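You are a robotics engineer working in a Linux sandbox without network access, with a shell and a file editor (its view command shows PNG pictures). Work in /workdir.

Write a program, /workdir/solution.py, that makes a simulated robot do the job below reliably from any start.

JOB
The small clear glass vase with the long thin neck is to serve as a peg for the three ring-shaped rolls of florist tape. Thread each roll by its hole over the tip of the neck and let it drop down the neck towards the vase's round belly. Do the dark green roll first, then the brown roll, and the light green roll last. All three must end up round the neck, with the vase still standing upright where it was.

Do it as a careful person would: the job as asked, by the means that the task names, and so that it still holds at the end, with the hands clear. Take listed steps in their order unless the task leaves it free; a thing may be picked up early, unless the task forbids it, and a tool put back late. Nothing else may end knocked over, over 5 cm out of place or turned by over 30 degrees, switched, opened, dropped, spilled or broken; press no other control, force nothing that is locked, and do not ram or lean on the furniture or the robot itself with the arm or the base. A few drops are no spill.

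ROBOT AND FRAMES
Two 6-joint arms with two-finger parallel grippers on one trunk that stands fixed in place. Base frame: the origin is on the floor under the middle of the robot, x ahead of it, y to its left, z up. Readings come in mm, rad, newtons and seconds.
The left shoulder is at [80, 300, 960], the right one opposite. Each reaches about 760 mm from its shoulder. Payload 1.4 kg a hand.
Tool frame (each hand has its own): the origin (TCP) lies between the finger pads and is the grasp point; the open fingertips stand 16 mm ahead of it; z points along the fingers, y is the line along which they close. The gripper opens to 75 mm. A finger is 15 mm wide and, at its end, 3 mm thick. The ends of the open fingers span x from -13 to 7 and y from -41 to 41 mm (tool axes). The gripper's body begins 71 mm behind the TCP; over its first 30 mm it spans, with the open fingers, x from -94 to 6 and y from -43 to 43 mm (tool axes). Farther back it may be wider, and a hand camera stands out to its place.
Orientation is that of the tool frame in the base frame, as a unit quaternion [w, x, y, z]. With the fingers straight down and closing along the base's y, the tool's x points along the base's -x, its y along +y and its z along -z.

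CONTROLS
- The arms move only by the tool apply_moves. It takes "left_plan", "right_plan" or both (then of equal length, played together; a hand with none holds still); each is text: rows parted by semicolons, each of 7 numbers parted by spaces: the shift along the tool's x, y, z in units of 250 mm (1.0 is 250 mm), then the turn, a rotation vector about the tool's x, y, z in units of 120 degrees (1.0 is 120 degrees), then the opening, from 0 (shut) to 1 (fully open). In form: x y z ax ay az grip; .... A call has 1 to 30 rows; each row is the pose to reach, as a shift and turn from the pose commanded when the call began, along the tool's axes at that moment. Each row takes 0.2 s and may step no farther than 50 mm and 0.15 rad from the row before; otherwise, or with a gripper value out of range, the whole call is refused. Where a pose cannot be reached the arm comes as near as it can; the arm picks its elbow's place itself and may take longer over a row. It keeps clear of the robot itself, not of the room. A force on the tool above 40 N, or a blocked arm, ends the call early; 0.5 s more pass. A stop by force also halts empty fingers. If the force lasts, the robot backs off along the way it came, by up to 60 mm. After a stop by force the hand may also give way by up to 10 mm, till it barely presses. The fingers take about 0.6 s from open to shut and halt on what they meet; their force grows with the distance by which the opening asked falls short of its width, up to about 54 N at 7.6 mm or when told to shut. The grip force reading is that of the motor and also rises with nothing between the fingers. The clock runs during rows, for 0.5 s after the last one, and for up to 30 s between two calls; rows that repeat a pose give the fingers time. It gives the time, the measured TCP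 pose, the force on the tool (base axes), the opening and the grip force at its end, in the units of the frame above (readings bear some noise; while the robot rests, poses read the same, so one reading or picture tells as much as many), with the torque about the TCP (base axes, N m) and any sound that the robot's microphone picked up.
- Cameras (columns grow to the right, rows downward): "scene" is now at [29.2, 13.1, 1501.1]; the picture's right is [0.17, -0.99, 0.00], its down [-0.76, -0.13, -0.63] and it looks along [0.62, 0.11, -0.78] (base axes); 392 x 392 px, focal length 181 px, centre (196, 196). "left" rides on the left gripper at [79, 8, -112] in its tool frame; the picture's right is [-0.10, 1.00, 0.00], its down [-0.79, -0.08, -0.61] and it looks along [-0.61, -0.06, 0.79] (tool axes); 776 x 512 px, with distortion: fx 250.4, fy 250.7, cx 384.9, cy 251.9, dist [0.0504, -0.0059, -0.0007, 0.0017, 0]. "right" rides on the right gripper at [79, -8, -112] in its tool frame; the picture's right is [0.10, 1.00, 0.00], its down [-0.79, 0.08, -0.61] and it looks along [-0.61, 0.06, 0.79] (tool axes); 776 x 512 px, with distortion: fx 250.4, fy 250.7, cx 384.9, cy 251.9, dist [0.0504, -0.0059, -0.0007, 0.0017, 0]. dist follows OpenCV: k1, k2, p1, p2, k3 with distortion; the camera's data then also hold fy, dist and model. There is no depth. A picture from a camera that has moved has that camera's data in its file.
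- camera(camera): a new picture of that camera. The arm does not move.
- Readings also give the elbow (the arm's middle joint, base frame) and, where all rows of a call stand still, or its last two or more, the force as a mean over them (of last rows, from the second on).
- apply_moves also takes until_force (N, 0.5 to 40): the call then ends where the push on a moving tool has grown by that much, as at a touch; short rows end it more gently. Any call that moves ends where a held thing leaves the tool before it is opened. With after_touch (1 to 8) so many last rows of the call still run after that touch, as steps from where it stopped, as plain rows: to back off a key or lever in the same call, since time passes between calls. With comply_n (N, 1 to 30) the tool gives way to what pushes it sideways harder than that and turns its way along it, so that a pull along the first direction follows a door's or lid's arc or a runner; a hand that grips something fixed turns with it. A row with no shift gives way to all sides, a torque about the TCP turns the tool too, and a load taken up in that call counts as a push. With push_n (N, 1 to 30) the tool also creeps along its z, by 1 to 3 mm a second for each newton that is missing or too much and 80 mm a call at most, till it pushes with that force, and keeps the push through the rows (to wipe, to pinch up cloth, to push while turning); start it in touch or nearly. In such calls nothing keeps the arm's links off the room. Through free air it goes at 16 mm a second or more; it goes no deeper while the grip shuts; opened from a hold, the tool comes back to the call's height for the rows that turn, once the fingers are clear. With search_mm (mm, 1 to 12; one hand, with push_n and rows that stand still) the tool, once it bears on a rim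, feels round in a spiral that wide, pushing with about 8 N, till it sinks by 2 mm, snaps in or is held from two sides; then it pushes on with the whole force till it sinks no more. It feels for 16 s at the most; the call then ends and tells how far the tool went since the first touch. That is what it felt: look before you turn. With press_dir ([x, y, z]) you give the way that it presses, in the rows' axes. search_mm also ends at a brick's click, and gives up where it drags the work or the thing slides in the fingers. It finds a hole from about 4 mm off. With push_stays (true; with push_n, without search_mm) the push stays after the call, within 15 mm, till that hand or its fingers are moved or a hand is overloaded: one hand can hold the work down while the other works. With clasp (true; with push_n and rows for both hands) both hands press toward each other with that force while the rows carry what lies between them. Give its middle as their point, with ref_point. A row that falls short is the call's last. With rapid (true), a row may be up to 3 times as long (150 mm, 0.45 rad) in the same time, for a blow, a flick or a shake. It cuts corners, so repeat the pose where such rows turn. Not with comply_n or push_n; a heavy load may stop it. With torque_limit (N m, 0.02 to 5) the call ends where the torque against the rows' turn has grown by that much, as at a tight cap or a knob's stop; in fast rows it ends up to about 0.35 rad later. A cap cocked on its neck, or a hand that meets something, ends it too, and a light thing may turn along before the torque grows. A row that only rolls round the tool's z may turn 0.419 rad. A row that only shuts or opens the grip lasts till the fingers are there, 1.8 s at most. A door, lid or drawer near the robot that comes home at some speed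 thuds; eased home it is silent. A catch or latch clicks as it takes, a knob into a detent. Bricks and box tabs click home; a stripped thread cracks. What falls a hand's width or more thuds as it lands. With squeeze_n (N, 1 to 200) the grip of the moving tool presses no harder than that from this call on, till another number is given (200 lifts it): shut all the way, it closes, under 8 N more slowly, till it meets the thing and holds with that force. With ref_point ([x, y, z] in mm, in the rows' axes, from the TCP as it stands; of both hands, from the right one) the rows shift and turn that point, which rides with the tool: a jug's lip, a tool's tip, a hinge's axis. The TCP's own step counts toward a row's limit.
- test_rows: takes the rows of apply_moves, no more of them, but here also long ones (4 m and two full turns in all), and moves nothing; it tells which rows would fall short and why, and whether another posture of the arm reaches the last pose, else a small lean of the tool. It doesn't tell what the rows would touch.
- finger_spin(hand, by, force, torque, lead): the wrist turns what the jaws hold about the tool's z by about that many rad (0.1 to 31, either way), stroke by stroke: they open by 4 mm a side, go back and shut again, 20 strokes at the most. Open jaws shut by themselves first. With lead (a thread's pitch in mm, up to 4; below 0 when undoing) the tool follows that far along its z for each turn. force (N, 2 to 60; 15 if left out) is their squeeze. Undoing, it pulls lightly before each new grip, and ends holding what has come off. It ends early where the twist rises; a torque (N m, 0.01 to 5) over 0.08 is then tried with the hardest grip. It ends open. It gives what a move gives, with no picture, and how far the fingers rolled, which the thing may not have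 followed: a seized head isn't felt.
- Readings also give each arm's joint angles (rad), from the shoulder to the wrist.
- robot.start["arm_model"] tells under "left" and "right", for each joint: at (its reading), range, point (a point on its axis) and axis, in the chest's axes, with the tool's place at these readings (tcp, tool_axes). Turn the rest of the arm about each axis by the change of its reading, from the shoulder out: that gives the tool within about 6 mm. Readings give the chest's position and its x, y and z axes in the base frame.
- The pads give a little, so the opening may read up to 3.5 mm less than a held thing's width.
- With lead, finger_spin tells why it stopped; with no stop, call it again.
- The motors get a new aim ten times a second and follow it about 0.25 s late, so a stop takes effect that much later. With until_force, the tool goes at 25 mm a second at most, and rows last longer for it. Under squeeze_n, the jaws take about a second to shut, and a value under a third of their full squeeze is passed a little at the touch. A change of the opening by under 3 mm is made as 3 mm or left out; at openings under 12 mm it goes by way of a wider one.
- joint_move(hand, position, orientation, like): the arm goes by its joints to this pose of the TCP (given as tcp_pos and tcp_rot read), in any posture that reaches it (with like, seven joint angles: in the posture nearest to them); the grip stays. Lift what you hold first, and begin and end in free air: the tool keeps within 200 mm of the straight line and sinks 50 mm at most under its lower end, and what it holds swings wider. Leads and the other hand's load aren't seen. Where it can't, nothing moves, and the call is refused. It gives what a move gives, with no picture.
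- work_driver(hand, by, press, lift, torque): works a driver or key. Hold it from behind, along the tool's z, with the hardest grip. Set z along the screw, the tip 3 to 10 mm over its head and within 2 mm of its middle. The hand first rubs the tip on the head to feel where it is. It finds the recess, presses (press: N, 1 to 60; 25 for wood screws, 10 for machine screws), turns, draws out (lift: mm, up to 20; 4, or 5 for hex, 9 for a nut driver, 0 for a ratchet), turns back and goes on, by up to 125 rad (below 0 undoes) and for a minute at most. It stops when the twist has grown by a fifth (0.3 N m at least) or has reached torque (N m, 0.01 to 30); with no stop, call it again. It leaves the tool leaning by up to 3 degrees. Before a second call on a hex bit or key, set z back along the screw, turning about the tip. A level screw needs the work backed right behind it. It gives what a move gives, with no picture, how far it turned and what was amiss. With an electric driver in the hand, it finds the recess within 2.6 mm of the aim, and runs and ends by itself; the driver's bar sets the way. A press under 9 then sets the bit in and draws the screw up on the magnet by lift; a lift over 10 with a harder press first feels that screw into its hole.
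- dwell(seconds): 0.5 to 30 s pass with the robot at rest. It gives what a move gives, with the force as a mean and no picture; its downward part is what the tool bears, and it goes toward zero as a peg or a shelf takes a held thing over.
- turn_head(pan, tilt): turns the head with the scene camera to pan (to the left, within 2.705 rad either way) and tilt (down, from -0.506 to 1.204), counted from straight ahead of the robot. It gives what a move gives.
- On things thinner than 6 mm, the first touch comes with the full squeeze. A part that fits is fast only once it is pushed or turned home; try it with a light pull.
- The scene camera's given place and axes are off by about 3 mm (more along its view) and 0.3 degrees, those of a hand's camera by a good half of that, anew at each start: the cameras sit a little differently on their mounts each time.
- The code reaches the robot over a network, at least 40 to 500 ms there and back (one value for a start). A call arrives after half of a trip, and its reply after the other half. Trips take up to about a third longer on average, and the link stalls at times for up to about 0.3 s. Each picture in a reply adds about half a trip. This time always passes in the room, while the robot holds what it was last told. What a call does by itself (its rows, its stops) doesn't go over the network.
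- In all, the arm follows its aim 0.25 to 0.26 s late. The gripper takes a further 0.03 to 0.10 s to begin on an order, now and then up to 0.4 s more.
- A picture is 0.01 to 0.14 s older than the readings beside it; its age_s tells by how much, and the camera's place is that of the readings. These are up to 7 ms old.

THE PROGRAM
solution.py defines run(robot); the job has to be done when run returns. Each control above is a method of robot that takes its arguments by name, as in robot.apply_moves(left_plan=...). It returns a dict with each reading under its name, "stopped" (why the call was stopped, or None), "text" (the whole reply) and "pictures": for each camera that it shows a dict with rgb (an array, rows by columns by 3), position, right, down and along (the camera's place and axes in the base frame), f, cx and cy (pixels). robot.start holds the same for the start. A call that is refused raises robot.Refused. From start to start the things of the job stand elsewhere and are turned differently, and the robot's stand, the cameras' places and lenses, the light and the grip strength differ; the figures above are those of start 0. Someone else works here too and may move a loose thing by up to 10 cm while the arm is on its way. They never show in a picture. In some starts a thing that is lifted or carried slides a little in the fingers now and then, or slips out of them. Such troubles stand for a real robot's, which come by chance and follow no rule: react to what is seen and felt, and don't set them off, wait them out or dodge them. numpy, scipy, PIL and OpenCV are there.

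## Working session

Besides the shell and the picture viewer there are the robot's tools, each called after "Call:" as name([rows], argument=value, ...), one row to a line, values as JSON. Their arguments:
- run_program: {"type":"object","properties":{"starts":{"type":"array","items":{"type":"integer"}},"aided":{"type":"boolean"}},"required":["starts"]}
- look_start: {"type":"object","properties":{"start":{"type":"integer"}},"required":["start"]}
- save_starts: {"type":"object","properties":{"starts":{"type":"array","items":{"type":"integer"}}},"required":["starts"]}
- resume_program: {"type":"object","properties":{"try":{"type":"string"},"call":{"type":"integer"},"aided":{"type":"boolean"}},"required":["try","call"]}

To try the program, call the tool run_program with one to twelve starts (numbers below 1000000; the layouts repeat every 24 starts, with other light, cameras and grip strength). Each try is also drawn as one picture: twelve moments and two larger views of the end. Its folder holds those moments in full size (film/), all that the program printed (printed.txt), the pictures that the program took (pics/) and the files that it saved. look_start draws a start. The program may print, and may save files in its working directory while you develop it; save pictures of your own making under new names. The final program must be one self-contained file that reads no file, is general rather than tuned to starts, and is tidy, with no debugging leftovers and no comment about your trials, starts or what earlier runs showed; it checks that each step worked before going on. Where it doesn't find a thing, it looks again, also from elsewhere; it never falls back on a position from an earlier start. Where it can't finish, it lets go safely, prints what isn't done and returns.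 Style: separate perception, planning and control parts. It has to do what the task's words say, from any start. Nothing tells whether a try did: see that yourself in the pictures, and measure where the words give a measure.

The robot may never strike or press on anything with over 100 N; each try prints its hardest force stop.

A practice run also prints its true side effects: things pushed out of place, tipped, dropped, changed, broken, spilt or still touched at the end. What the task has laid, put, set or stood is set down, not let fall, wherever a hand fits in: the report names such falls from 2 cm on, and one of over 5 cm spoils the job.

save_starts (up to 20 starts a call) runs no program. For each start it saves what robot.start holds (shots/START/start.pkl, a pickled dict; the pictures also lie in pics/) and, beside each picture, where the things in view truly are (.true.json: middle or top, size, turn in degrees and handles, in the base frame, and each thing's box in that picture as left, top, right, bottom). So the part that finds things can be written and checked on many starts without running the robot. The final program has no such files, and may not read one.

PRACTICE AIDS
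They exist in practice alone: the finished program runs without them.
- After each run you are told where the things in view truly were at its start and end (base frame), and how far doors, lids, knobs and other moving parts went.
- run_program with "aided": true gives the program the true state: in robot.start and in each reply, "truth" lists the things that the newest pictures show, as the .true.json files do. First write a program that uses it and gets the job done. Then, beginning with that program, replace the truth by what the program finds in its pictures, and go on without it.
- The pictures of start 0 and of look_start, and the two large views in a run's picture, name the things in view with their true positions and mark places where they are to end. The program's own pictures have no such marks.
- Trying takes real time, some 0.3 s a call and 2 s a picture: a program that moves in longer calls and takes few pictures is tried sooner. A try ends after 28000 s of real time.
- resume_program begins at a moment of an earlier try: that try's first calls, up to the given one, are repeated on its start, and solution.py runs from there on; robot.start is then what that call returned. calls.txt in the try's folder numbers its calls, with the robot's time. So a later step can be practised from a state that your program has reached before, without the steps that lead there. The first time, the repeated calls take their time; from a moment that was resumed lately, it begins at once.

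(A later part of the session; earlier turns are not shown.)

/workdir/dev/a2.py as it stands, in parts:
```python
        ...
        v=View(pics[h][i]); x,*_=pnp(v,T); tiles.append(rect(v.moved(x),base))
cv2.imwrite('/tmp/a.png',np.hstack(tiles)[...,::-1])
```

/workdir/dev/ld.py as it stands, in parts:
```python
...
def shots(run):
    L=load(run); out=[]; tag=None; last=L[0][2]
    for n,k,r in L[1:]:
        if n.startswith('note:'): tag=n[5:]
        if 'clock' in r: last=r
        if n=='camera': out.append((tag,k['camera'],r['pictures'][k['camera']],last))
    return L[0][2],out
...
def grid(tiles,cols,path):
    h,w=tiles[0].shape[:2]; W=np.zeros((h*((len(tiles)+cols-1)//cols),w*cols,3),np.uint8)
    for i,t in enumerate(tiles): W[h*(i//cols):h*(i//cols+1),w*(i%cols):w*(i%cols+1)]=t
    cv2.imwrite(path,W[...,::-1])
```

```bash
cd /workdir; ls -la . dev runs; cat dev/p0_head.py dev/p1_geom.py
```

```text
.:
total 52
drwxr-xr-x  7 agent agent  4096 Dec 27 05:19 .
drwxr-xr-x 22 root  root   4096 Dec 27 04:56 ..
drwxr-xr-x  2 agent agent  4096 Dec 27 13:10 dev
drwxr-xr-x  2 agent agent  4096 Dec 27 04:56 pics
drwxr-xr-x 20 agent agent  4096 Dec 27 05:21 runs
drwxr-xr-x 34 agent agent  4096 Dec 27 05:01 shots
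-rw-r--r--  1 agent agent   435 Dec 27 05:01 show_truth.py
-rw-r--r--  1 agent agent 12878 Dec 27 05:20 solution.py
drwxr-xr-x  3 agent agent  4096 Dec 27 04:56 start0

dev:
total 112
drwxr-xr-x 2 agent agent 4096 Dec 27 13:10 .
drwxr-xr-x 7 agent agent 4096 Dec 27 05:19 ..
-rw-r--r-- 1 agent agent  749 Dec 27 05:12 a1.py
-rw-r--r-- 1 agent agent 1321 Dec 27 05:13 a2.py
-rw-r--r-- 1 agent agent 1019 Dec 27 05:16 a3.py
-rw-r--r-- 1 agent agent  538 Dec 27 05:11 crop.py
-rw-r--r-- 1 agent agent  710 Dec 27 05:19 devlog.py
-rw-r--r-- 1 agent agent 1401 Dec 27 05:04 e1.py
-rw-r--r-- 1 agent agent 1499 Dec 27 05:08 e2.py
-rw-r--r-- 1 agent agent  890 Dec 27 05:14 e3.py
-rw-r--r-- 1 agent agent 1233 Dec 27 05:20 e4.py
-rw-r--r-- 1 agent agent 2103 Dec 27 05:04 explib.py
-rw-r--r-- 1 agent agent  902 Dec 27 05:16 kin0.py
-rw-r--r-- 1 agent agent 1441 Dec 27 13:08 ld.py
-rw-r--r-- 1 agent agent  517 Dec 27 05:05 mont.py
-rw-r--r-- 1 agent agent 1574 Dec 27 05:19 p0_head.py
-rw-r--r-- 1 agent agent 4475 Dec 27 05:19 p1_geom.py
-rw-r--r-- 1 agent agent 5998 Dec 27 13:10 p2_view.py
-rw-r--r-- 1 agent agent 5170 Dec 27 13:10 p2b_things.py
-rw-r--r-- 1 agent agent 4532 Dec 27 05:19 p4_arm.py
-rw-r--r-- 1 agent agent  354 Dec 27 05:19 pv_tmp.py
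-rw-r--r-- 1 agent agent  781 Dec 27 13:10 t1.py
-rw-r--r-- 1 agent agent 5103 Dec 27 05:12 vis0.py

runs:
total 80
drwxr-xr-x 20 agent agent 4096 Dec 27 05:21 .
drwxr-xr-x  7 agent agent 4096 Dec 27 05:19 ..
drwxr-xr-x  4 agent agent 4096 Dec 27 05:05 003_start0
drwxr-xr-x  4 agent agent 4096 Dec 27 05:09 004_start12
drwxr-xr-x  4 agent agent 4096 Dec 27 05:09 004_start2
drwxr-xr-x  4 agent agent 4096 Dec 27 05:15 005_start12
drwxr-xr-x  4 agent agent 4096 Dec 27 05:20 006_start96
drwxr-xr-x  4 agent agent 4096 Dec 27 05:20 006_start97
drwxr-xr-x  4 agent agent 4096 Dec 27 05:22 007_start100
drwxr-xr-x  4 agent agent 4096 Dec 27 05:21 007_start101
drwxr-xr-x  4 agent agent 4096 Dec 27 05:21 007_start102
drwxr-xr-x  4 agent agent 4096 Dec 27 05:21 007_start103
drwxr-xr-x  4 agent agent 4096 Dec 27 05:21 007_start104
drwxr-xr-x  4 agent agent 4096 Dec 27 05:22 007_start105
drwxr-xr-x  4 agent agent 4096 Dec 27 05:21 007_start106
drwxr-xr-x  4 agent agent 4096 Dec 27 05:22 007_start107
drwxr-xr-x  4 agent agent 4096 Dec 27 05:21 007_start108
drwxr-xr-x  4 agent agent 4096 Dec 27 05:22 007_start109
drwxr-xr-x  4 agent agent 4096 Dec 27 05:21 007_start98
drwxr-xr-x  4 agent agent 4096 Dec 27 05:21 007_start99
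"""Thread three rolls of florist tape over the neck of a glass bud vase.

One hand grips a roll across its diameter and carries it over the vase, while the camera of the
other hand watches from the side. The arms' readings are some millimetres and degrees off, so all
fine moves are steered by what the cameras measure between fingers, roll and vase.

Lengths are in mm and places in the base frame, unless a name says otherwise.
"""
import copy
from collections import namedtuple

import cv2
import numpy as np
from scipy.optimize import least_squares
from scipy.spatial.transform import Rotation

# ------------------------------------------------------------------------------------------------
# What is known beforehand: the bench, the things and the gripper
# ------------------------------------------------------------------------------------------------

TABLE_Z = 760.0
ROLLS = ("dark green", "brown", "light green")
ROLL_RADIUS, HOLE_RADIUS, ROLL_THICKNESS = 34.0, 18.2, 12.0
ROLL_Z = TABLE_Z + ROLL_THICKNESS / 2

# Height over the foot and outer radius of the vase.
VASE_PROFILE = np.array([(0, 31), (6, 34), (18, 34.5), (43, 33.5), (50, 30.5), (80, 11),
                         (92, 8.5), (120, 8), (135, 9), (150, 12)], float)
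VASE_HEIGHT = VASE_PROFILE[-1, 0]
SEAT_HEIGHT = 75.0      # middle of the lowest roll over the foot, as it rests on the belly

HANDS = ("left", "right")
SIDE = {"left": 1, "right": -1}
FULL_OPENING = 75.0
UP = np.array([0.0, 0.0, 1.0])


class StepFailed(Exception):
    """A step could not be done or could not be confirmed."""


# ------------------------------------------------------------------------------------------------
# Geometry
# ------------------------------------------------------------------------------------------------

def norm(v):
    return np.linalg.norm(v, axis=-1)


def unit(v):
    v = np.asarray(v, float)
    return v / np.maximum(norm(v), 1e-9)[..., None]


def turn(vector):
    """Rotation matrix of a rotation vector."""
    angle = np.linalg.norm(vector)
    x, y, z = np.asarray(vector) / max(angle, 1e-12)
    cross = np.array([[0, -z, y], [z, 0, -x], [-y, x, 0]])
    return np.eye(3) + np.sin(angle) * cross + (1 - np.cos(angle)) * cross @ cross


def turn_vector(matrix):
    return Rotation.from_matrix(matrix).as_rotvec()


def heading(azimuth):
    """Level unit vector at an azimuth in degrees."""
    return np.array([np.cos(np.radians(azimuth)), np.sin(np.radians(azimuth)), 0.0])


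def azimuth_of(v):
    return np.degrees(np.arctan2(v[1], v[0]))


def level_distance(a, b):
    return norm((np.asarray(a) - b)[..., :2])


def tool_rotation(azimuth, pitch):
    """Fingers closing level, raised by pitch degrees from straight down toward the azimuth."""
    return turn(UP * np.radians(azimuth)) @ turn([0, np.pi - np.radians(pitch), 0])


class Pose(namedtuple("Pose", "pos rot")):
    def to_base(self, points):
        return self.pos + np.asarray(points, float) @ self.rot.T

    def to_local(self, points):
        return (np.asarray(points, float) - self.pos) @ self.rot

    def shifted(self, by):
        return Pose(self.pos + by, self.rot)

    def toward(self, other, share):
        return Pose(self.pos + share * (other.pos - self.pos),
                    turn(share * turn_vector(other.rot @ self.rot.T)) @ self.rot)


def pose_with(point, place, rot):
    """The tool's pose of orientation rot that puts a point of the tool frame at a place."""
    return Pose(place - rot @ point, rot)


class Chain:
    """Kinematics of one arm, from the model that the robot gives."""

    JOINTS = [0, 1, 3, 4, 5, 6]
    SEED = np.array([0.3, 0.6, 1.6, 0.1, 1.57, 0.0])
    MARGIN = 0.06           # kept from the joints' ends
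    LEAST_BEND = 0.55       # of the elbow, which is straight at about 0.24 rad

    def __init__(self, start, hand):
        model = start["arm_model"][hand]
        chest = Pose(np.array(start["chest position"]), np.array(start["chest axes"]).T)
        self.home = np.array(model["at"])[self.JOINTS]
        self.points = chest.to_base(np.array(model["point"])[self.JOINTS])
        self.axes = unit(np.array(model["axis"])[self.JOINTS] @ chest.rot.T)
        axes = Rotation.from_matrix(chest.rot @ np.array(model["tool_axes"]).T).as_matrix()
        self.tool = Pose(chest.to_base(model["tcp"]), axes)
        self.low, self.high = np.array(model["range"])[self.JOINTS].T + [[self.MARGIN], [-self.MARGIN]]
        self.low[2] = self.LEAST_BEND
        self.base = self.points[0]

    def forward(self, joints):
        """The tool's pose and its Jacobian (shift over turn)."""
        rot, shift, points, axes = np.eye(3), np.zeros(3), [], []
        for point, axis, angle in zip(self.points, self.axes, joints - self.home):
            points.append(rot @ point + shift)
            axes.append(rot @ axis)
            step = turn(axis * angle)
            shift, rot = shift + rot @ (point - step @ point), rot @ step
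        pose = Pose(rot @ self.tool.pos + shift, rot @ self.tool.rot)
        return pose, np.hstack([np.cross(axes, pose.pos - points), axes]).T

    def inverse(self, pose, seed=SEED):
        """The joints that come nearest to a pose, and by how many mm they miss it."""
        joints, weight = np.array(seed, float), np.array([1, 1, 1, 300, 300, 300])
        for _ in range(30):
            now, jacobian = self.forward(joints)
            error = weight * np.r_[pose.pos - now.pos, turn_vector(pose.rot @ now.rot.T)]
            if norm(error) < 0.02:
                break
            jacobian = jacobian * weight[:, None]
            step = np.linalg.solve(jacobian.T @ jacobian + 25 * np.eye(6), jacobian.T @ error)
            joints += step * min(1, 0.4 / abs(step).max())
            joints[2] = max(joints[2], 0.3)
        return joints, norm(error)

    def reaches(self, pose):
        joints, miss = self.inverse(pose)
        return miss < 0.5 and (joints > self.low).all() and (joints < self.high).all()

    def bearing(self, place):
        return azimuth_of(place - self.base)
```

```bash
cd /workdir/dev; cat p2_view.py p2b_things.py
```

```text
# ------------------------------------------------------------------------------------------------
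# Perception
# ------------------------------------------------------------------------------------------------

class View:
    """A picture with its camera's lens and pose (x right, y down, z along the view)."""

    def __init__(self, picture):
        self.image = picture["rgb"].astype(np.float32)
        axes = np.array([picture["right"], picture["down"], picture["along"]]).T
        self.pose = Pose(np.array(picture["position"], float), Rotation.from_matrix(axes).as_matrix())
        self.focal = np.array([picture["f"], picture.get("fy", picture["f"])])
        self.centre = np.array([picture["cx"], picture["cy"]]) - 0.5
        self.lens = np.array(picture.get("dist", np.zeros(5)), float)

    def placed(self, pose):
        view = copy.copy(self)
        view.pose = pose
        return view

    def project(self, points):
        local = self.pose.to_local(points)
        depth = np.maximum(local[..., 2], 1e-3)
        x, y = local[..., 0] / depth, local[..., 1] / depth
        k1, k2, p1, p2, k3 = self.lens
        r2 = np.minimum(x * x + y * y, 4.5)
        gain = 1 + r2 * (k1 + r2 * (k2 + r2 * k3))
        bent = np.stack([x * gain + 2 * p1 * x * y + p2 * (r2 + 2 * x * x),
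                         y * gain + 2 * p2 * x * y + p1 * (r2 + 2 * y * y)], -1)
        return np.clip(bent * self.focal + self.centre, -9999, 9999)

    def holds(self, pixels):
        height, width = self.image.shape[:2]
        return ((pixels > 1) & (pixels < [width - 2, height - 2])).all(-1)

    def sample(self, pixels, image=None):
        """Colours, or the values of another image of this view, at a table of pixels."""
        return cv2.remap(self.image if image is None else image, pixels.astype(np.float32), None,
                         cv2.INTER_LINEAR, borderMode=cv2.BORDER_REPLICATE)


Fit = namedtuple("Fit", "value covariance support")


def fit_outline(view, outline, respond, start, spread, rounds=3):
    """Fit the parameters of a model to the edges of a picture.

    outline(parameters) gives points on the model's edges and their 3D tangents; respond(colours,
    parameters) rates, along a line across each point, how well the picture shows such an edge.
    The parameters are first searched for within their spread, then refined by least squares.
    The support is the mean rating where the edges come to lie.
    """
    start, spread = np.asarray(start, float), np.asarray(spread, float)
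    random = np.random.default_rng(0)
    found = np.zeros(len(start))
    for round_number in range(rounds):
        value = start + found * spread
        points, tangents = outline(value)
        pixels = view.project(points)
        across = unit((view.project(points + 0.1 * tangents) - pixels)[:, ::-1] * [1, -1])
        slope = np.stack([((view.project(outline(value + 0.01 * change)[0]) - pixels) * across).sum(1) * 100
                          for change in np.diag(spread)], 1)
        scale = 1.0 if round_number == 0 else 0.3
        reach = int(np.clip(2.5 * scale * np.percentile(norm(slope), 80), 5, 45))
        steps = np.arange(-2 * reach, 2 * reach + 1) / 2
        lines = pixels[:, None] + steps[:, None] * across[:, None]
        colours = view.sample(lines)
        rating = respond(colours, value, across) * view.holds(lines)
        rating[:, :4] = rating[:, -4:] = 0
        shift = np.zeros(len(start))
        if round_number < rounds - 1:
            shift = search_shift(rating, slope, found, scale, random)
        shift, covariance = refine_shift(rating, steps, slope, found, shift)
        found = found + shift
    at = np.clip(np.rint(2 * (slope @ shift + reach)).astype(int), 0, len(steps) - 1)
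    support = cv2.dilate(rating, np.ones((1, 3)))[np.arange(len(at)), at]
    return Fit(start + found * spread, covariance * np.outer(spread, spread), support)


def search_shift(rating, slope, found, scale, random):
    """The change of parameters that gathers the best ratings, by a narrowing random search."""
    useful = rating.max(1) > 0
    rating, slope = rating[useful], slope[useful].astype(np.float32)
    if not useful.any():
        return np.zeros(len(found))
    trials = random.normal(size=(3000, len(found))) * scale
    for blur in (3.0, 2.0, 1.5, 1.0, 0.7):
        table = cv2.GaussianBlur(rating, (0, 1), 2 * blur)
        at = np.rint(2 * trials.astype(np.float32) @ slope.T).astype(int) + table.shape[1] // 2
        score = table[np.arange(len(table)), np.clip(at, 0, table.shape[1] - 1)].sum(1)
        score *= 1 - 0.015 * ((trials + found) ** 2).sum(1)
        best = trials[np.argsort(-score)[:40]]
        scatter = np.linalg.inv(slope.T @ slope / len(slope) / blur ** 2 + np.eye(len(found)) * 4) / len(found)
        jitter = random.multivariate_normal(np.zeros(len(found)), scatter, 1200)
        trials = np.vstack([best, best[random.integers(0, 40, 1200)] + jitter])
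    return best[0]


def refine_shift(rating, steps, slope, found, shift):
    """Pull the parameters to the nearest peaks of the ratings; also gives their covariance."""
    for width in (1.5, 1.2, 1.0, 1.0, 1.0, 1.0):
        gap = steps - (slope @ shift)[:, None]
        near = rating ** 2 * np.exp(-0.5 * (gap / width) ** 2)
        pull = (near * gap).sum(1) / (near.sum(1) + 1e-6)
        weight = np.sqrt(near.max(1))
        information = slope.T @ (slope * weight[:, None]) + np.eye(len(shift))
        shift = shift + np.linalg.solve(information, 1.5 * slope.T @ (weight * pull) - (found + shift))
    return shift, np.linalg.inv(information)


def change_across(values, span=2):
    """Difference between the samples a span ahead and a span behind, along each line."""
    return np.roll(values, -span, 1) - np.roll(values, span, 1)


def saturate(values, half):
    """Maps 0 to 0, half to one half and large values toward 1."""
    values = np.maximum(values, 0)
    return (values / (values + half)).astype(np.float32)


# Outline of the face that an open finger turns to its camera, in the tool frame.
FINGER_OUTLINE = np.array([(6.5, 37.5, -25), (6.5, 37.5, 16), (6.5, 40.5, 16), (6.5, 42.0, -3),
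                           (6.5, 50.0, -35)])


def locate_camera(view, mount):
    """Where a hand's camera really sits in the tool frame, from the open fingers before a wall."""
    corners = np.array([FINGER_OUTLINE, FINGER_OUTLINE[::-1] * [1, -1, 1]])
    sides = np.diff(corners, axis=1)
    points = (corners[:, :-1] + np.linspace(0.15, 0.85, 10)[:, None, None, None] * sides).reshape(-1, 3)
    tangents = np.tile(unit(sides).reshape(-1, 3), (10, 1))

    def respond(colours, _value, _across):
        brightness = colours.mean(2)
        return saturate(change_across(brightness), 25) * (np.roll(brightness, 3, 1) < 70)

    fit = fit_outline(view.placed(mount), lambda shift: (points - shift, tangents), respond,
                      np.zeros(3), [3.0, 3.0, 3.0])
    return mount.shifted(fit.value), fit


def tape_colour(colours, name):
    """How strongly colours lean toward a roll's tape, whatever their brightness."""
    red, green, blue = colours[..., 0], colours[..., 1], colours[..., 2]
    lean = 1.3 * red - green - 0.3 * blue if name == "brown" else green - 0.3 * red - 0.7 * blue
    return lean / (colours.mean(-1) + 30)


Ring = namedtuple("Ring", "centre normal covariance support")


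def fit_roll(view, name, centre, normal, spread, tilt_spread):
    """The pose of a roll near an expected one; spreads in mm and rad."""
    first = unit(np.cross([0, 1, 0], normal))
    second = np.cross(normal, first)
    angles = np.linspace(0, 2 * np.pi, 60, endpoint=False)
    outward = np.cos(angles)[:, None] * first + np.sin(angles)[:, None] * second
    circles = [(ROLL_RADIUS, 0.5), (ROLL_RADIUS, -0.5), (HOLE_RADIUS, 0.5), (HOLE_RADIUS, -0.5)]
    around = np.vstack([radius * outward + level * ROLL_THICKNESS * normal for radius, level in circles])
    outward, radius = np.tile(outward, (4, 1)), np.repeat([c[0] for c in circles], len(angles))
    face = np.repeat([np.sign(c[1]) for c in circles], len(angles))[:, None] * normal
    wall = outward * np.where(radius == ROLL_RADIUS, 1, -1)[:, None]

    def tilt(value):
        return turn(value[3] * second - value[4] * first)

    def outline(value):
        return value[:3] + around @ tilt(value).T, np.cross(normal, outward) @ tilt(value).T

    def respond(colours, value, across):
        points, rot = outline(value)[0], tilt(value)
        to_eye = unit(view.pose.pos - points)
        face_seen, wall_seen = (to_eye * (face @ rot.T)).sum(1), (to_eye * (wall @ rot.T)).sum(1)
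        away = view.project(points + 0.1 * (face + wall) @ rot.T) - view.project(points)
        sign = np.sign((away * across).sum(1))[:, None]
        tape = tape_colour(colours, name)
        border = np.clip(-sign * change_across(tape, 4) / 0.12, 0, 1)
        crease = np.clip(np.minimum(np.roll(tape, 4, 1), np.roll(tape, -4, 1)) / 0.15, 0, 1)
        outer = radius == ROLL_RADIUS
        is_border = outer & (face_seen * wall_seen < 0)
        is_crease = outer & (face_seen > 0.05) & (wall_seen > 0.1)
        is_hole = ~outer & (face_seen > 0.25)
        darker = np.clip(-np.sign((((view.project(points + 0.1 * wall @ rot.T) - view.project(points)))
                                   * across).sum(1))[:, None] * change_across(colours.mean(2)) / 10, 0, 1)
        kind = is_border[:, None] * border + 0.7 * (is_crease[:, None] * crease + is_hole[:, None] * darker)
        respond.expected = is_border
        return (saturate(norm(change_across(colours)), 40) * kind).astype(np.float32)

    fit = fit_outline(view, outline, respond, [*centre, 0, 0], [*np.broadcast_to(spread, 3), tilt_spread, tilt_spread])
    return Ring(fit.value[:3], tilt(fit.value) @ normal, fit.covariance, fit.support[respond.expected].mean())


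SEARCH_X, SEARCH_Y = np.arange(320.0, 860, 2), np.arange(-460.0, 460, 2)


def spot_rolls(view):
    """Places and colours of the bright rings of a roll's size that lie on the bench."""
    x, y = np.meshgrid(SEARCH_X, SEARCH_Y, indexing="ij")
    plane = np.dstack([x, y, np.full_like(x, TABLE_Z + ROLL_THICKNESS)])
    pixels = view.project(plane)
    colours = view.sample(pixels) * view.holds(pixels)[..., None]
    brightness = cv2.GaussianBlur(np.log(colours[..., :2].max(2) + 25), (0, 0), 1.5)

    def at(radius, angle):
        return np.roll(brightness, np.rint(-radius / 2 * heading(angle)[:2]).astype(int), (0, 1))

    contrast = np.sort([at(26, angle) - np.maximum(at(45, angle), at(5, angle))
                        for angle in range(0, 360, 30)], axis=0)
    score = contrast[1:6].mean(0)
    peaks = np.argwhere((score == cv2.dilate(score, np.ones((25, 25)))) & (score > 0.1))
    spots = []
    for i, j in sorted(peaks, key=lambda p: -score[tuple(p)]):
        distance = level_distance(plane, plane[i, j])
        colour = np.median(colours[(distance > 22) & (distance < 30)], axis=0)
        bench = np.median(colours[(distance > 50) & (distance < 110)], axis=0)
        spots.append((np.array([x[i, j], y[i, j], ROLL_Z]), colour, bench, score[i, j]))
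    return spots
```

```bash
cd /workdir/dev; cat p4_arm.py pv_tmp.py ld.py devlog.py e4.py t1.py
```

```text
# ------------------------------------------------------------------------------------------------
# Control
# ------------------------------------------------------------------------------------------------

class Arm:
    """Moves one arm to true poses, allowing for its joints' friction and their reading errors."""

    PLAY = np.array([3.5, 12, 11, 8, 5, 5]) / 1000      # how far a joint trails its command, rad

    def __init__(self, robot, hand):
        self.robot, self.hand = robot, hand
        self.chain = Chain(robot.start, hand)
        self.errors = JointErrors(self.chain)
        self.take_readings(robot.start)
        self.command = self.joints.copy()
        self.droop = np.zeros(6)
        self.opening = min(1.0, self.width / FULL_OPENING)
        self.grip_setting = {}
        picture = View(robot.start["pictures"][hand]).pose
        read = self.chain.forward(self.joints)[0]
        self.mount = Pose(read.to_local(picture.pos), read.rot.T @ picture.rot)

    def take_readings(self, reply):
        w, x, y, z = reply[self.hand + "_tcp_rot"]
        read = Pose(np.array(reply[self.hand + "_tcp_pos"], float),
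                    Rotation.from_quat([x, y, z, w]).as_matrix())
        seed = np.array(reply[self.hand + "_joint angles"])[Chain.JOINTS]
        self.joints = self.chain.inverse(read, seed)[0]
        self.width = reply[self.hand + "_grip_width"]

    @property
    def pose(self):
        return self.chain.forward(self.joints + self.errors.at(self.joints))[0]

    def look(self):
        """A new picture of the hand's camera, placed where the camera is believed to be."""
        view = View(self.robot.camera(camera=self.hand)["pictures"][self.hand])
        return view.placed(self.camera_pose())

    def camera_pose(self):
        pose = self.pose
        return Pose(pose.to_base(self.mount.pos), pose.rot @ self.mount.rot)

    def move(self, *poses, step=35.0):
        """Go through the poses in straight lines, step mm a row. False if a force stopped it."""
        joints, last, path = self.joints + self.errors.at(self.joints), self.pose, []
        for pose in poses:
            rows = int(np.ceil(max(norm(pose.pos - last.pos) / step,
                                   norm(turn_vector(pose.rot @ last.rot.T)) / 0.11, 1)))
            for share in np.arange(1, rows + 1) / rows:
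                joints = self.chain.inverse(last.toward(pose, share), joints)[0]
                joints = np.clip(joints, self.chain.low - 0.03, self.chain.high + 0.03)
                path.append(joints - self.errors.at(joints))
            last = pose
        commands, lead, before = [], self.command - self.joints - self.droop, self.joints
        for joints in path:
            travel = joints - before
            lead = np.where(abs(travel) > 0.001, np.sign(travel) * self.PLAY, lead)
            commands.append(joints + self.droop + lead)
            before = joints
        moved = abs(path[-1] - self.joints) > 0.002
        if not self.send(commands + commands[-1:]):
            return False
        self.droop += 0.5 * moved * np.clip(path[-1] - self.joints, -0.02, 0.02)
        return True

    def set_opening(self, opening, rows=4, **options):
        self.opening = opening
        self.send([self.command] * rows, **options)

    def send(self, commands, **options):
        """Play joint commands as rows of apply_moves."""
        rows = []
        for before, joints in zip([self.command] + commands, commands):
            a, b = self.chain.forward(before)[0], self.chain.forward(joints)[0]
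            parts = int(max(norm(b.pos - a.pos) / 48, norm(turn_vector(b.rot @ a.rot.T)) / 0.14)) + 1
            rows += [before + (joints - before) * (k + 1) / parts for k in range(parts)]
        for first in range(0, len(rows), 30):
            origin, lines = self.chain.forward(self.command)[0], []
            for joints in rows[first:first + 30]:
                pose = self.chain.forward(joints)[0]
                numbers = [*origin.to_local(pose.pos) / 250,
                           *turn_vector(origin.rot.T @ pose.rot) / np.radians(120), self.opening]
                lines.append(" ".join(f"{n:.6f}" for n in numbers))
            reply = self.robot.apply_moves(**{self.hand + "_plan": "; ".join(lines)}, **options)
            self.take_readings(reply)
            if reply["stopped"] or "out of reach" in reply["text"]:
                self.command = self.joints.copy()
                return False
            self.command = joints
        return True


class View:
    def __init__(self, picture):
        axes = np.array([picture["right"], picture["down"], picture["along"]]).T
        self.pose = Pose(np.array(picture["position"], float), Rotation.from_matrix(axes).as_matrix())
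    def placed(self,p): return self
class JointErrors:
    def __init__(self,c): pass
    def at(self,q): return np.zeros(6)
import pickle, glob, json, numpy as np, cv2
np.set_printoptions(precision=1,suppress=True,linewidth=200)
NAME={'dark green florist tape':'dark green','florist tape':'brown','light green florist tape':'light green','bud vase':'vase'}
def layout(s):
    d={}
    for c in ['scene','left','right']:
        for t in json.load(open(f'/workdir/shots/{s%24}/pics/000_{c}.true.json'))['things']:
            if t['name'] in NAME: d[NAME[t['name']]]=np.array(t['centre'],float)
    d['vase'][2]=760
    return d
def load(run):
    L=pickle.load(open(f'/workdir/runs/{run}/log.pkl','rb'))
    for n,k,r in L:
        for p in r.get('pictures',{}).values():
            if isinstance(p['rgb'],bytes): p['rgb']=cv2.imdecode(np.frombuffer(p['rgb'],np.uint8),1)
    return L
def shots(run):
    L=load(run); out=[]; tag=None; last=L[0][2]
    for n,k,r in L[1:]:
        if n.startswith('note:'): tag=n[5:]
        if 'clock' in r: last=r
        if n=='camera': out.append((tag,k['camera'],r['pictures'][k['camera']],last))
    return L[0][2],out
def runs(*pats): return [p.split('/')[-2] for pat in pats for p in sorted(glob.glob(f'/workdir/runs/{pat}*/log.pkl'))]
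def num(run): return int(run.split('start')[1])
def grid(tiles,cols,path):
    h,w=tiles[0].shape[:2]; W=np.zeros((h*((len(tiles)+cols-1)//cols),w*cols,3),np.uint8)
    for i,t in enumerate(tiles): W[h*(i//cols):h*(i//cols+1),w*(i%cols):w*(i%cols+1)]=t
    cv2.imwrite(path,W[...,::-1])

import pickle as _pickle
class _Logged:
    def __init__(s,r): s._r=r; s.log=[('start',{},r.start)]; s.start=r.start; s.Refused=r.Refused
    def note(s,tag,**k): s.log.append(('note:'+tag,k,{}))
    def __getattr__(s,n):
        f=getattr(s._r,n)
        def g(**k):
            r=f(**k); s.log.append((n,k,r)); return r
        return g
_run=run
np.set_printoptions(precision=1,suppress=True,linewidth=200)
def run(robot):
    L=_Logged(robot)
    try: _run(L)
    finally:
        for n,k,r in L.log:
            for p in r.get('pictures',{}).values():
                if isinstance(p['rgb'],np.ndarray): p['rgb']=cv2.imencode('.png',p['rgb'])[1].tobytes()
        _pickle.dump(L.log,open('log.pkl','wb'))
def run(robot):
    A={h:Arm(robot,h) for h in HANDS}
    def go(h,p,az,th,tag):
        s=SIDE[h]; t=Pose(np.array([p[0],p[1]*s,p[2]],float),tool_rotation(az*s,th)); a=A[h]
        assert a.chain.reaches(t),(tag,)
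        ok=a.move(t); 
        if not ok: print(tag,h,ok,a.pose.pos-t.pos)
        robot.note(tag,hand=h); a.look()
    for h in HANDS: go(h,(340,500,1020),40,66,'wall')
    for pan in [0,0.6,-0.6]:
        robot.turn_head(pan=pan,tilt=0.85); robot.note('scene'); robot.camera(camera='scene')
    T={t['name']:np.array(t['centre']) for r in robot.log for t in r[2].get('truth',[])}
    v=T['bud vase']
    for h in HANDS:
        go(h,(410,150,970),-30,16,'survey')
        go(h,(470,130,950),-30,32,'survey2')
        s=SIDE[h]
        az=-58
        for th,dz,d in [(56,935,260)]:
            rot=tool_rotation(az*s,th); cam=v-heading(az*s)*d; cam[2]=dz
            t=pose_with(A[h].mount.pos,cam,rot); k=az
            while not A[h].chain.reaches(t):
                k+=4; rot=tool_rotation(k*s,th); cam=v-heading(k*s)*d; cam[2]=dz; t=pose_with(A[h].mount.pos,cam,rot)
            go(h,(t.pos[0],t.pos[1]*s,t.pos[2]),k,th,'observe')
        go(h,(340,500,1020),40,66,'wall')
    robot.turn_head(pan=2.5,tilt=-0.4)
from ld import *
exec(open('p0_head.py').read()+open('p1_geom.py').read()+open('p2_view.py').read()+open('p2b_things.py').read())
import time
rows={}
for run in runs('006','007'):
    st,S=shots(run); T=layout(num(run))
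    for tag,c,p,last in S:
        if tag not in('scene','survey','survey2'): continue
        v=View(p); sp=spot_rolls(v); seen=set()
        for pos,col,bench,sc in sp:
            k=min(ROLLS,key=lambda k:norm(T[k]-pos)); d=norm(T[k]-pos)
            if d>(12 if c=='scene' else 50): k='none'
            rows.setdefault((tag,k),[]).append([sc,d,col[0]/col[1],col[2]/col[1],col[0]/col[1]*bench[1]/bench[0],col[1]/bench[1],col[1]])
np.set_printoptions(precision=2)
for k in sorted(rows):
    a=np.array(rows[k]); print(k,len(a),'min',a.min(0),'max',a.max(0))
```

```bash
cd /workdir/dev; cat > v1.py <<'E'
from ld import *
import sys
run=sys.argv[1]
st,S=shots(run)
tiles=[]
for tag,c,p,last in S:
    if c=='scene': continue
    im=p['rgb'].copy(); cv2.putText(im,tag+' '+c,(5,20),0,0.6,(255,255,0),1); tiles.append(im)
grid(tiles,2,'/tmp/a.png')
E
python3 v1.py 007_start100; cat vis0.py
```

```text
import numpy as np, cv2, pickle, copy
from scipy.spatial.transform import Rotation as Rot
from scipy.optimize import least_squares
np.set_printoptions(precision=1, suppress=True, linewidth=200)
def q2m(q): return Rot.from_quat([q[1],q[2],q[3],q[0]]).as_matrix()
def rv(w): return Rot.from_rotvec(w).as_matrix()
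def unit(v): v=np.asarray(v,float); return v/np.linalg.norm(v,axis=-1,keepdims=True)
class View:
    def __init__(s,p):
        s.rgb=p['rgb']; s.pos=np.array(p['position'],float)
        s.R=Rot.from_matrix(np.array([p['right'],p['down'],p['along']]).T).as_matrix()
        s.f=np.array([p['f'],p.get('fy',p['f'])]); s.c=np.array([p['cx'],p['cy']])-0.5
        s.dist=np.array(p.get('dist',np.zeros(5)),float); s.img=s.rgb.astype(np.float32)
    def moved(s,x):
        o=copy.copy(s); o.pos=s.pos+x[:3]; o.R=rv(x[3:6]/100)@s.R; return o
    def project(s,P):
        Q=(P-s.pos)@s.R; z=np.maximum(Q[...,2],1e-3); x=Q[...,0]/z; y=Q[...,1]/z
        k1,k2,p1,p2,k3=s.dist; r=np.minimum(x*x+y*y,4.5); g=1+r*(k1+r*(k2+r*k3))
        return np.stack([x*g+2*p1*x*y+p2*(r+2*x*x),y*g+p1*(r+2*y*y)+2*p2*x*y],-1)*s.f+s.c
    def rays(s,px):
        K=np.array([[s.f[0],0,s.c[0]],[0,s.f[1],s.c[1]],[0,0,1]])
        u=cv2.undistortPoints(np.array(px,float).reshape(-1,1,2),K,s.dist).reshape(-1,2)
        return unit(np.c_[u,np.ones(len(u))]@s.R.T)
def sample(img,px):
    sh=px.shape[:-1]; p=px.reshape(-1,sh[-1],2).astype(np.float32)
    o=cv2.remap(img,p,None,cv2.INTER_LINEAR,borderMode=cv2.BORDER_REPLICATE)
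    return o.reshape(sh+img.shape[2:])
def basis(n):
    a=unit(np.cross(n,[0.1,1,0])); return a,np.cross(n,a)
ANG=np.linspace(0,2*np.pi,72,endpoint=False)
def circle(c,n,r):
    a,b=basis(n); d=np.cos(ANG)[:,None]*a+np.sin(ANG)[:,None]*b
    return c+r*d,d
def ring_pts(c,n,hole=18.2):
    t,d=circle(c+6*n,n,34); b,_=circle(c-6*n,n,34); h,_=circle(c+6*n,n,hole)
    return np.r_[t,b,h],np.r_[d,d,d]
def ring_vis(c,n,eye):
    P,d=ring_pts(c,n); m=np.ones(len(P),bool); m[72:144]=(unit(eye-P[72:144])*d[72:144]).sum(1)>0.1; return m
def edges(view,px,nrm,reach):
    s=np.arange(-reach-1,reach+1.01,0.5)
    prof=sample(view.img,px[:,None]+s[None,:,None]*nrm[:,None])
    g=np.linalg.norm(prof[:,4:]-prof[:,:-4],axis=2); s=s[2:-2]
    k=np.argmax(g*np.exp(-0.5*(s/reach)**2),1); i=np.arange(len(k))
    for _ in range(2):
        k=np.clip(k,1,len(s)-2); k=k-1+np.argmax(np.stack([g[i,k-1],g[i,k],g[i,k+1]],1),1)
    ok=(k>0)&(k<len(s)-1); k=np.clip(k,1,len(s)-2)
    a,b,c=g[i,k-1],g[i,k],g[i,k+1]
    off=s[k]+0.5*np.clip(0.5*(a-c)/np.minimum(a-2*b+c,-1e-6),-1,1)
    H,W=view.img.shape[:2]; ok&=(px[:,0]>3)&(px[:,0]<W-4)&(px[:,1]>3)&(px[:,1]<H-4)
    return off,ok*np.clip(b/25,0,1)
def body_mask(view,px,hand):
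    x,y=px[:,0],px[:,1]
    return (y>205)&(((x<330)&(x>320-(y-205)*1.2))|((x>440)&(x<465+(y-205)*1.2))|(y>325))
def ring_obs(view,c,n,reach,hand=True):
    P,d=ring_pts(c,n); px=view.project(P); t=view.project(P+np.cross(n,d)*0.1)-px
    nrm=unit(t[:,::-1]*[1,-1]); off,w=edges(view,px,nrm,reach)
    w=w*ring_vis(c,n,view.pos)*(((P-view.pos)@view.R[:,2])>20)
    if hand: w=w*~body_mask(view,px,hand)
    return px+off[:,None]*nrm,nrm,w
UP=np.array([0,0,1.])
def chroma(img,name):
    R,G,B=img[...,0],img[...,1],img[...,2]
    return (R-0.5*G-0.5*B)*1.6 if name=='florist tape' else G-0.3*R-0.7*B
def coarse(view,rings,span=9):
    ch={k:cv2.GaussianBlur(chroma(view.img,k),(0,0),2) for k in rings}
    rng=np.random.default_rng(0); best=np.zeros(6); sd=np.array([8,8,10,4,4,3.])
    pts={k:(circle(c+6*UP,UP,27)[0][::4],np.r_[circle(c,UP,48)[0][::4],circle(c+6*UP,UP,6)[0][::12]]) for k,c in rings.items()}
    def score(x):
        v=view.moved(x); s=0
        for k,(a,b) in pts.items():
            pa,pb=v.project(a),v.project(b); H,W=ch[k].shape
            ins=((pa>0)&(pa<[W,H])).all(1)
            s+=(np.minimum(sample(ch[k],pa[None])[0],50)*ins).mean()-np.clip(sample(ch[k],pb[None])[0],0,50).mean()*ins.mean()
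        return s-0.3*((x/[8,8,10,4,4,3])**2).sum()
    X=rng.normal(size=(600,6))*sd
    for it in range(7):
        S=np.array([score(x) for x in X]); el=X[np.argsort(-S)[:20]]
        X=np.r_[el[:3],el[rng.integers(0,20,150)]+rng.normal(size=(150,6))*(el.std(0)*0.7+0.1)]
    return el[0]
def pnp(view,rings,hand=True):
    x=coarse(view,rings) if hand else np.zeros(6)
    for reach in [6,4,4,3,2,2] if hand else [2,1.5,1.5]:
        v=view.moved(x); obs=[(c,*ring_obs(v,c,UP,reach,hand)) for c in rings.values()]
        def res(x):
            v=view.moved(x)
            return np.concatenate([w*((v.project(ring_pts(c,UP)[0])-q)*n).sum(1) for c,q,n,w in obs]+[x/[30,30,30,10,10,10]])
        r=least_squares(res,x,loss='cauchy',f_scale=0.25*reach); x=r.x
    w=np.concatenate([o[3] for o in obs]); e=r.fun[:-6][w>0.5]
    sd=np.sqrt(np.diag(np.linalg.inv(r.jac.T@r.jac)))
    return x,np.median(abs(e)) if len(e) else 9,len(e),sd
def draw_ring(im,view,c,n,col=(255,0,255),sc=1):
    P,_=ring_pts(c,n); px=view.project(P)[ring_vis(c,n,view.pos)]
    for p in px: cv2.circle(im,tuple(int(v) for v in np.clip((p+0.5)*sc,-9999,9999)),1,col,-1)
```

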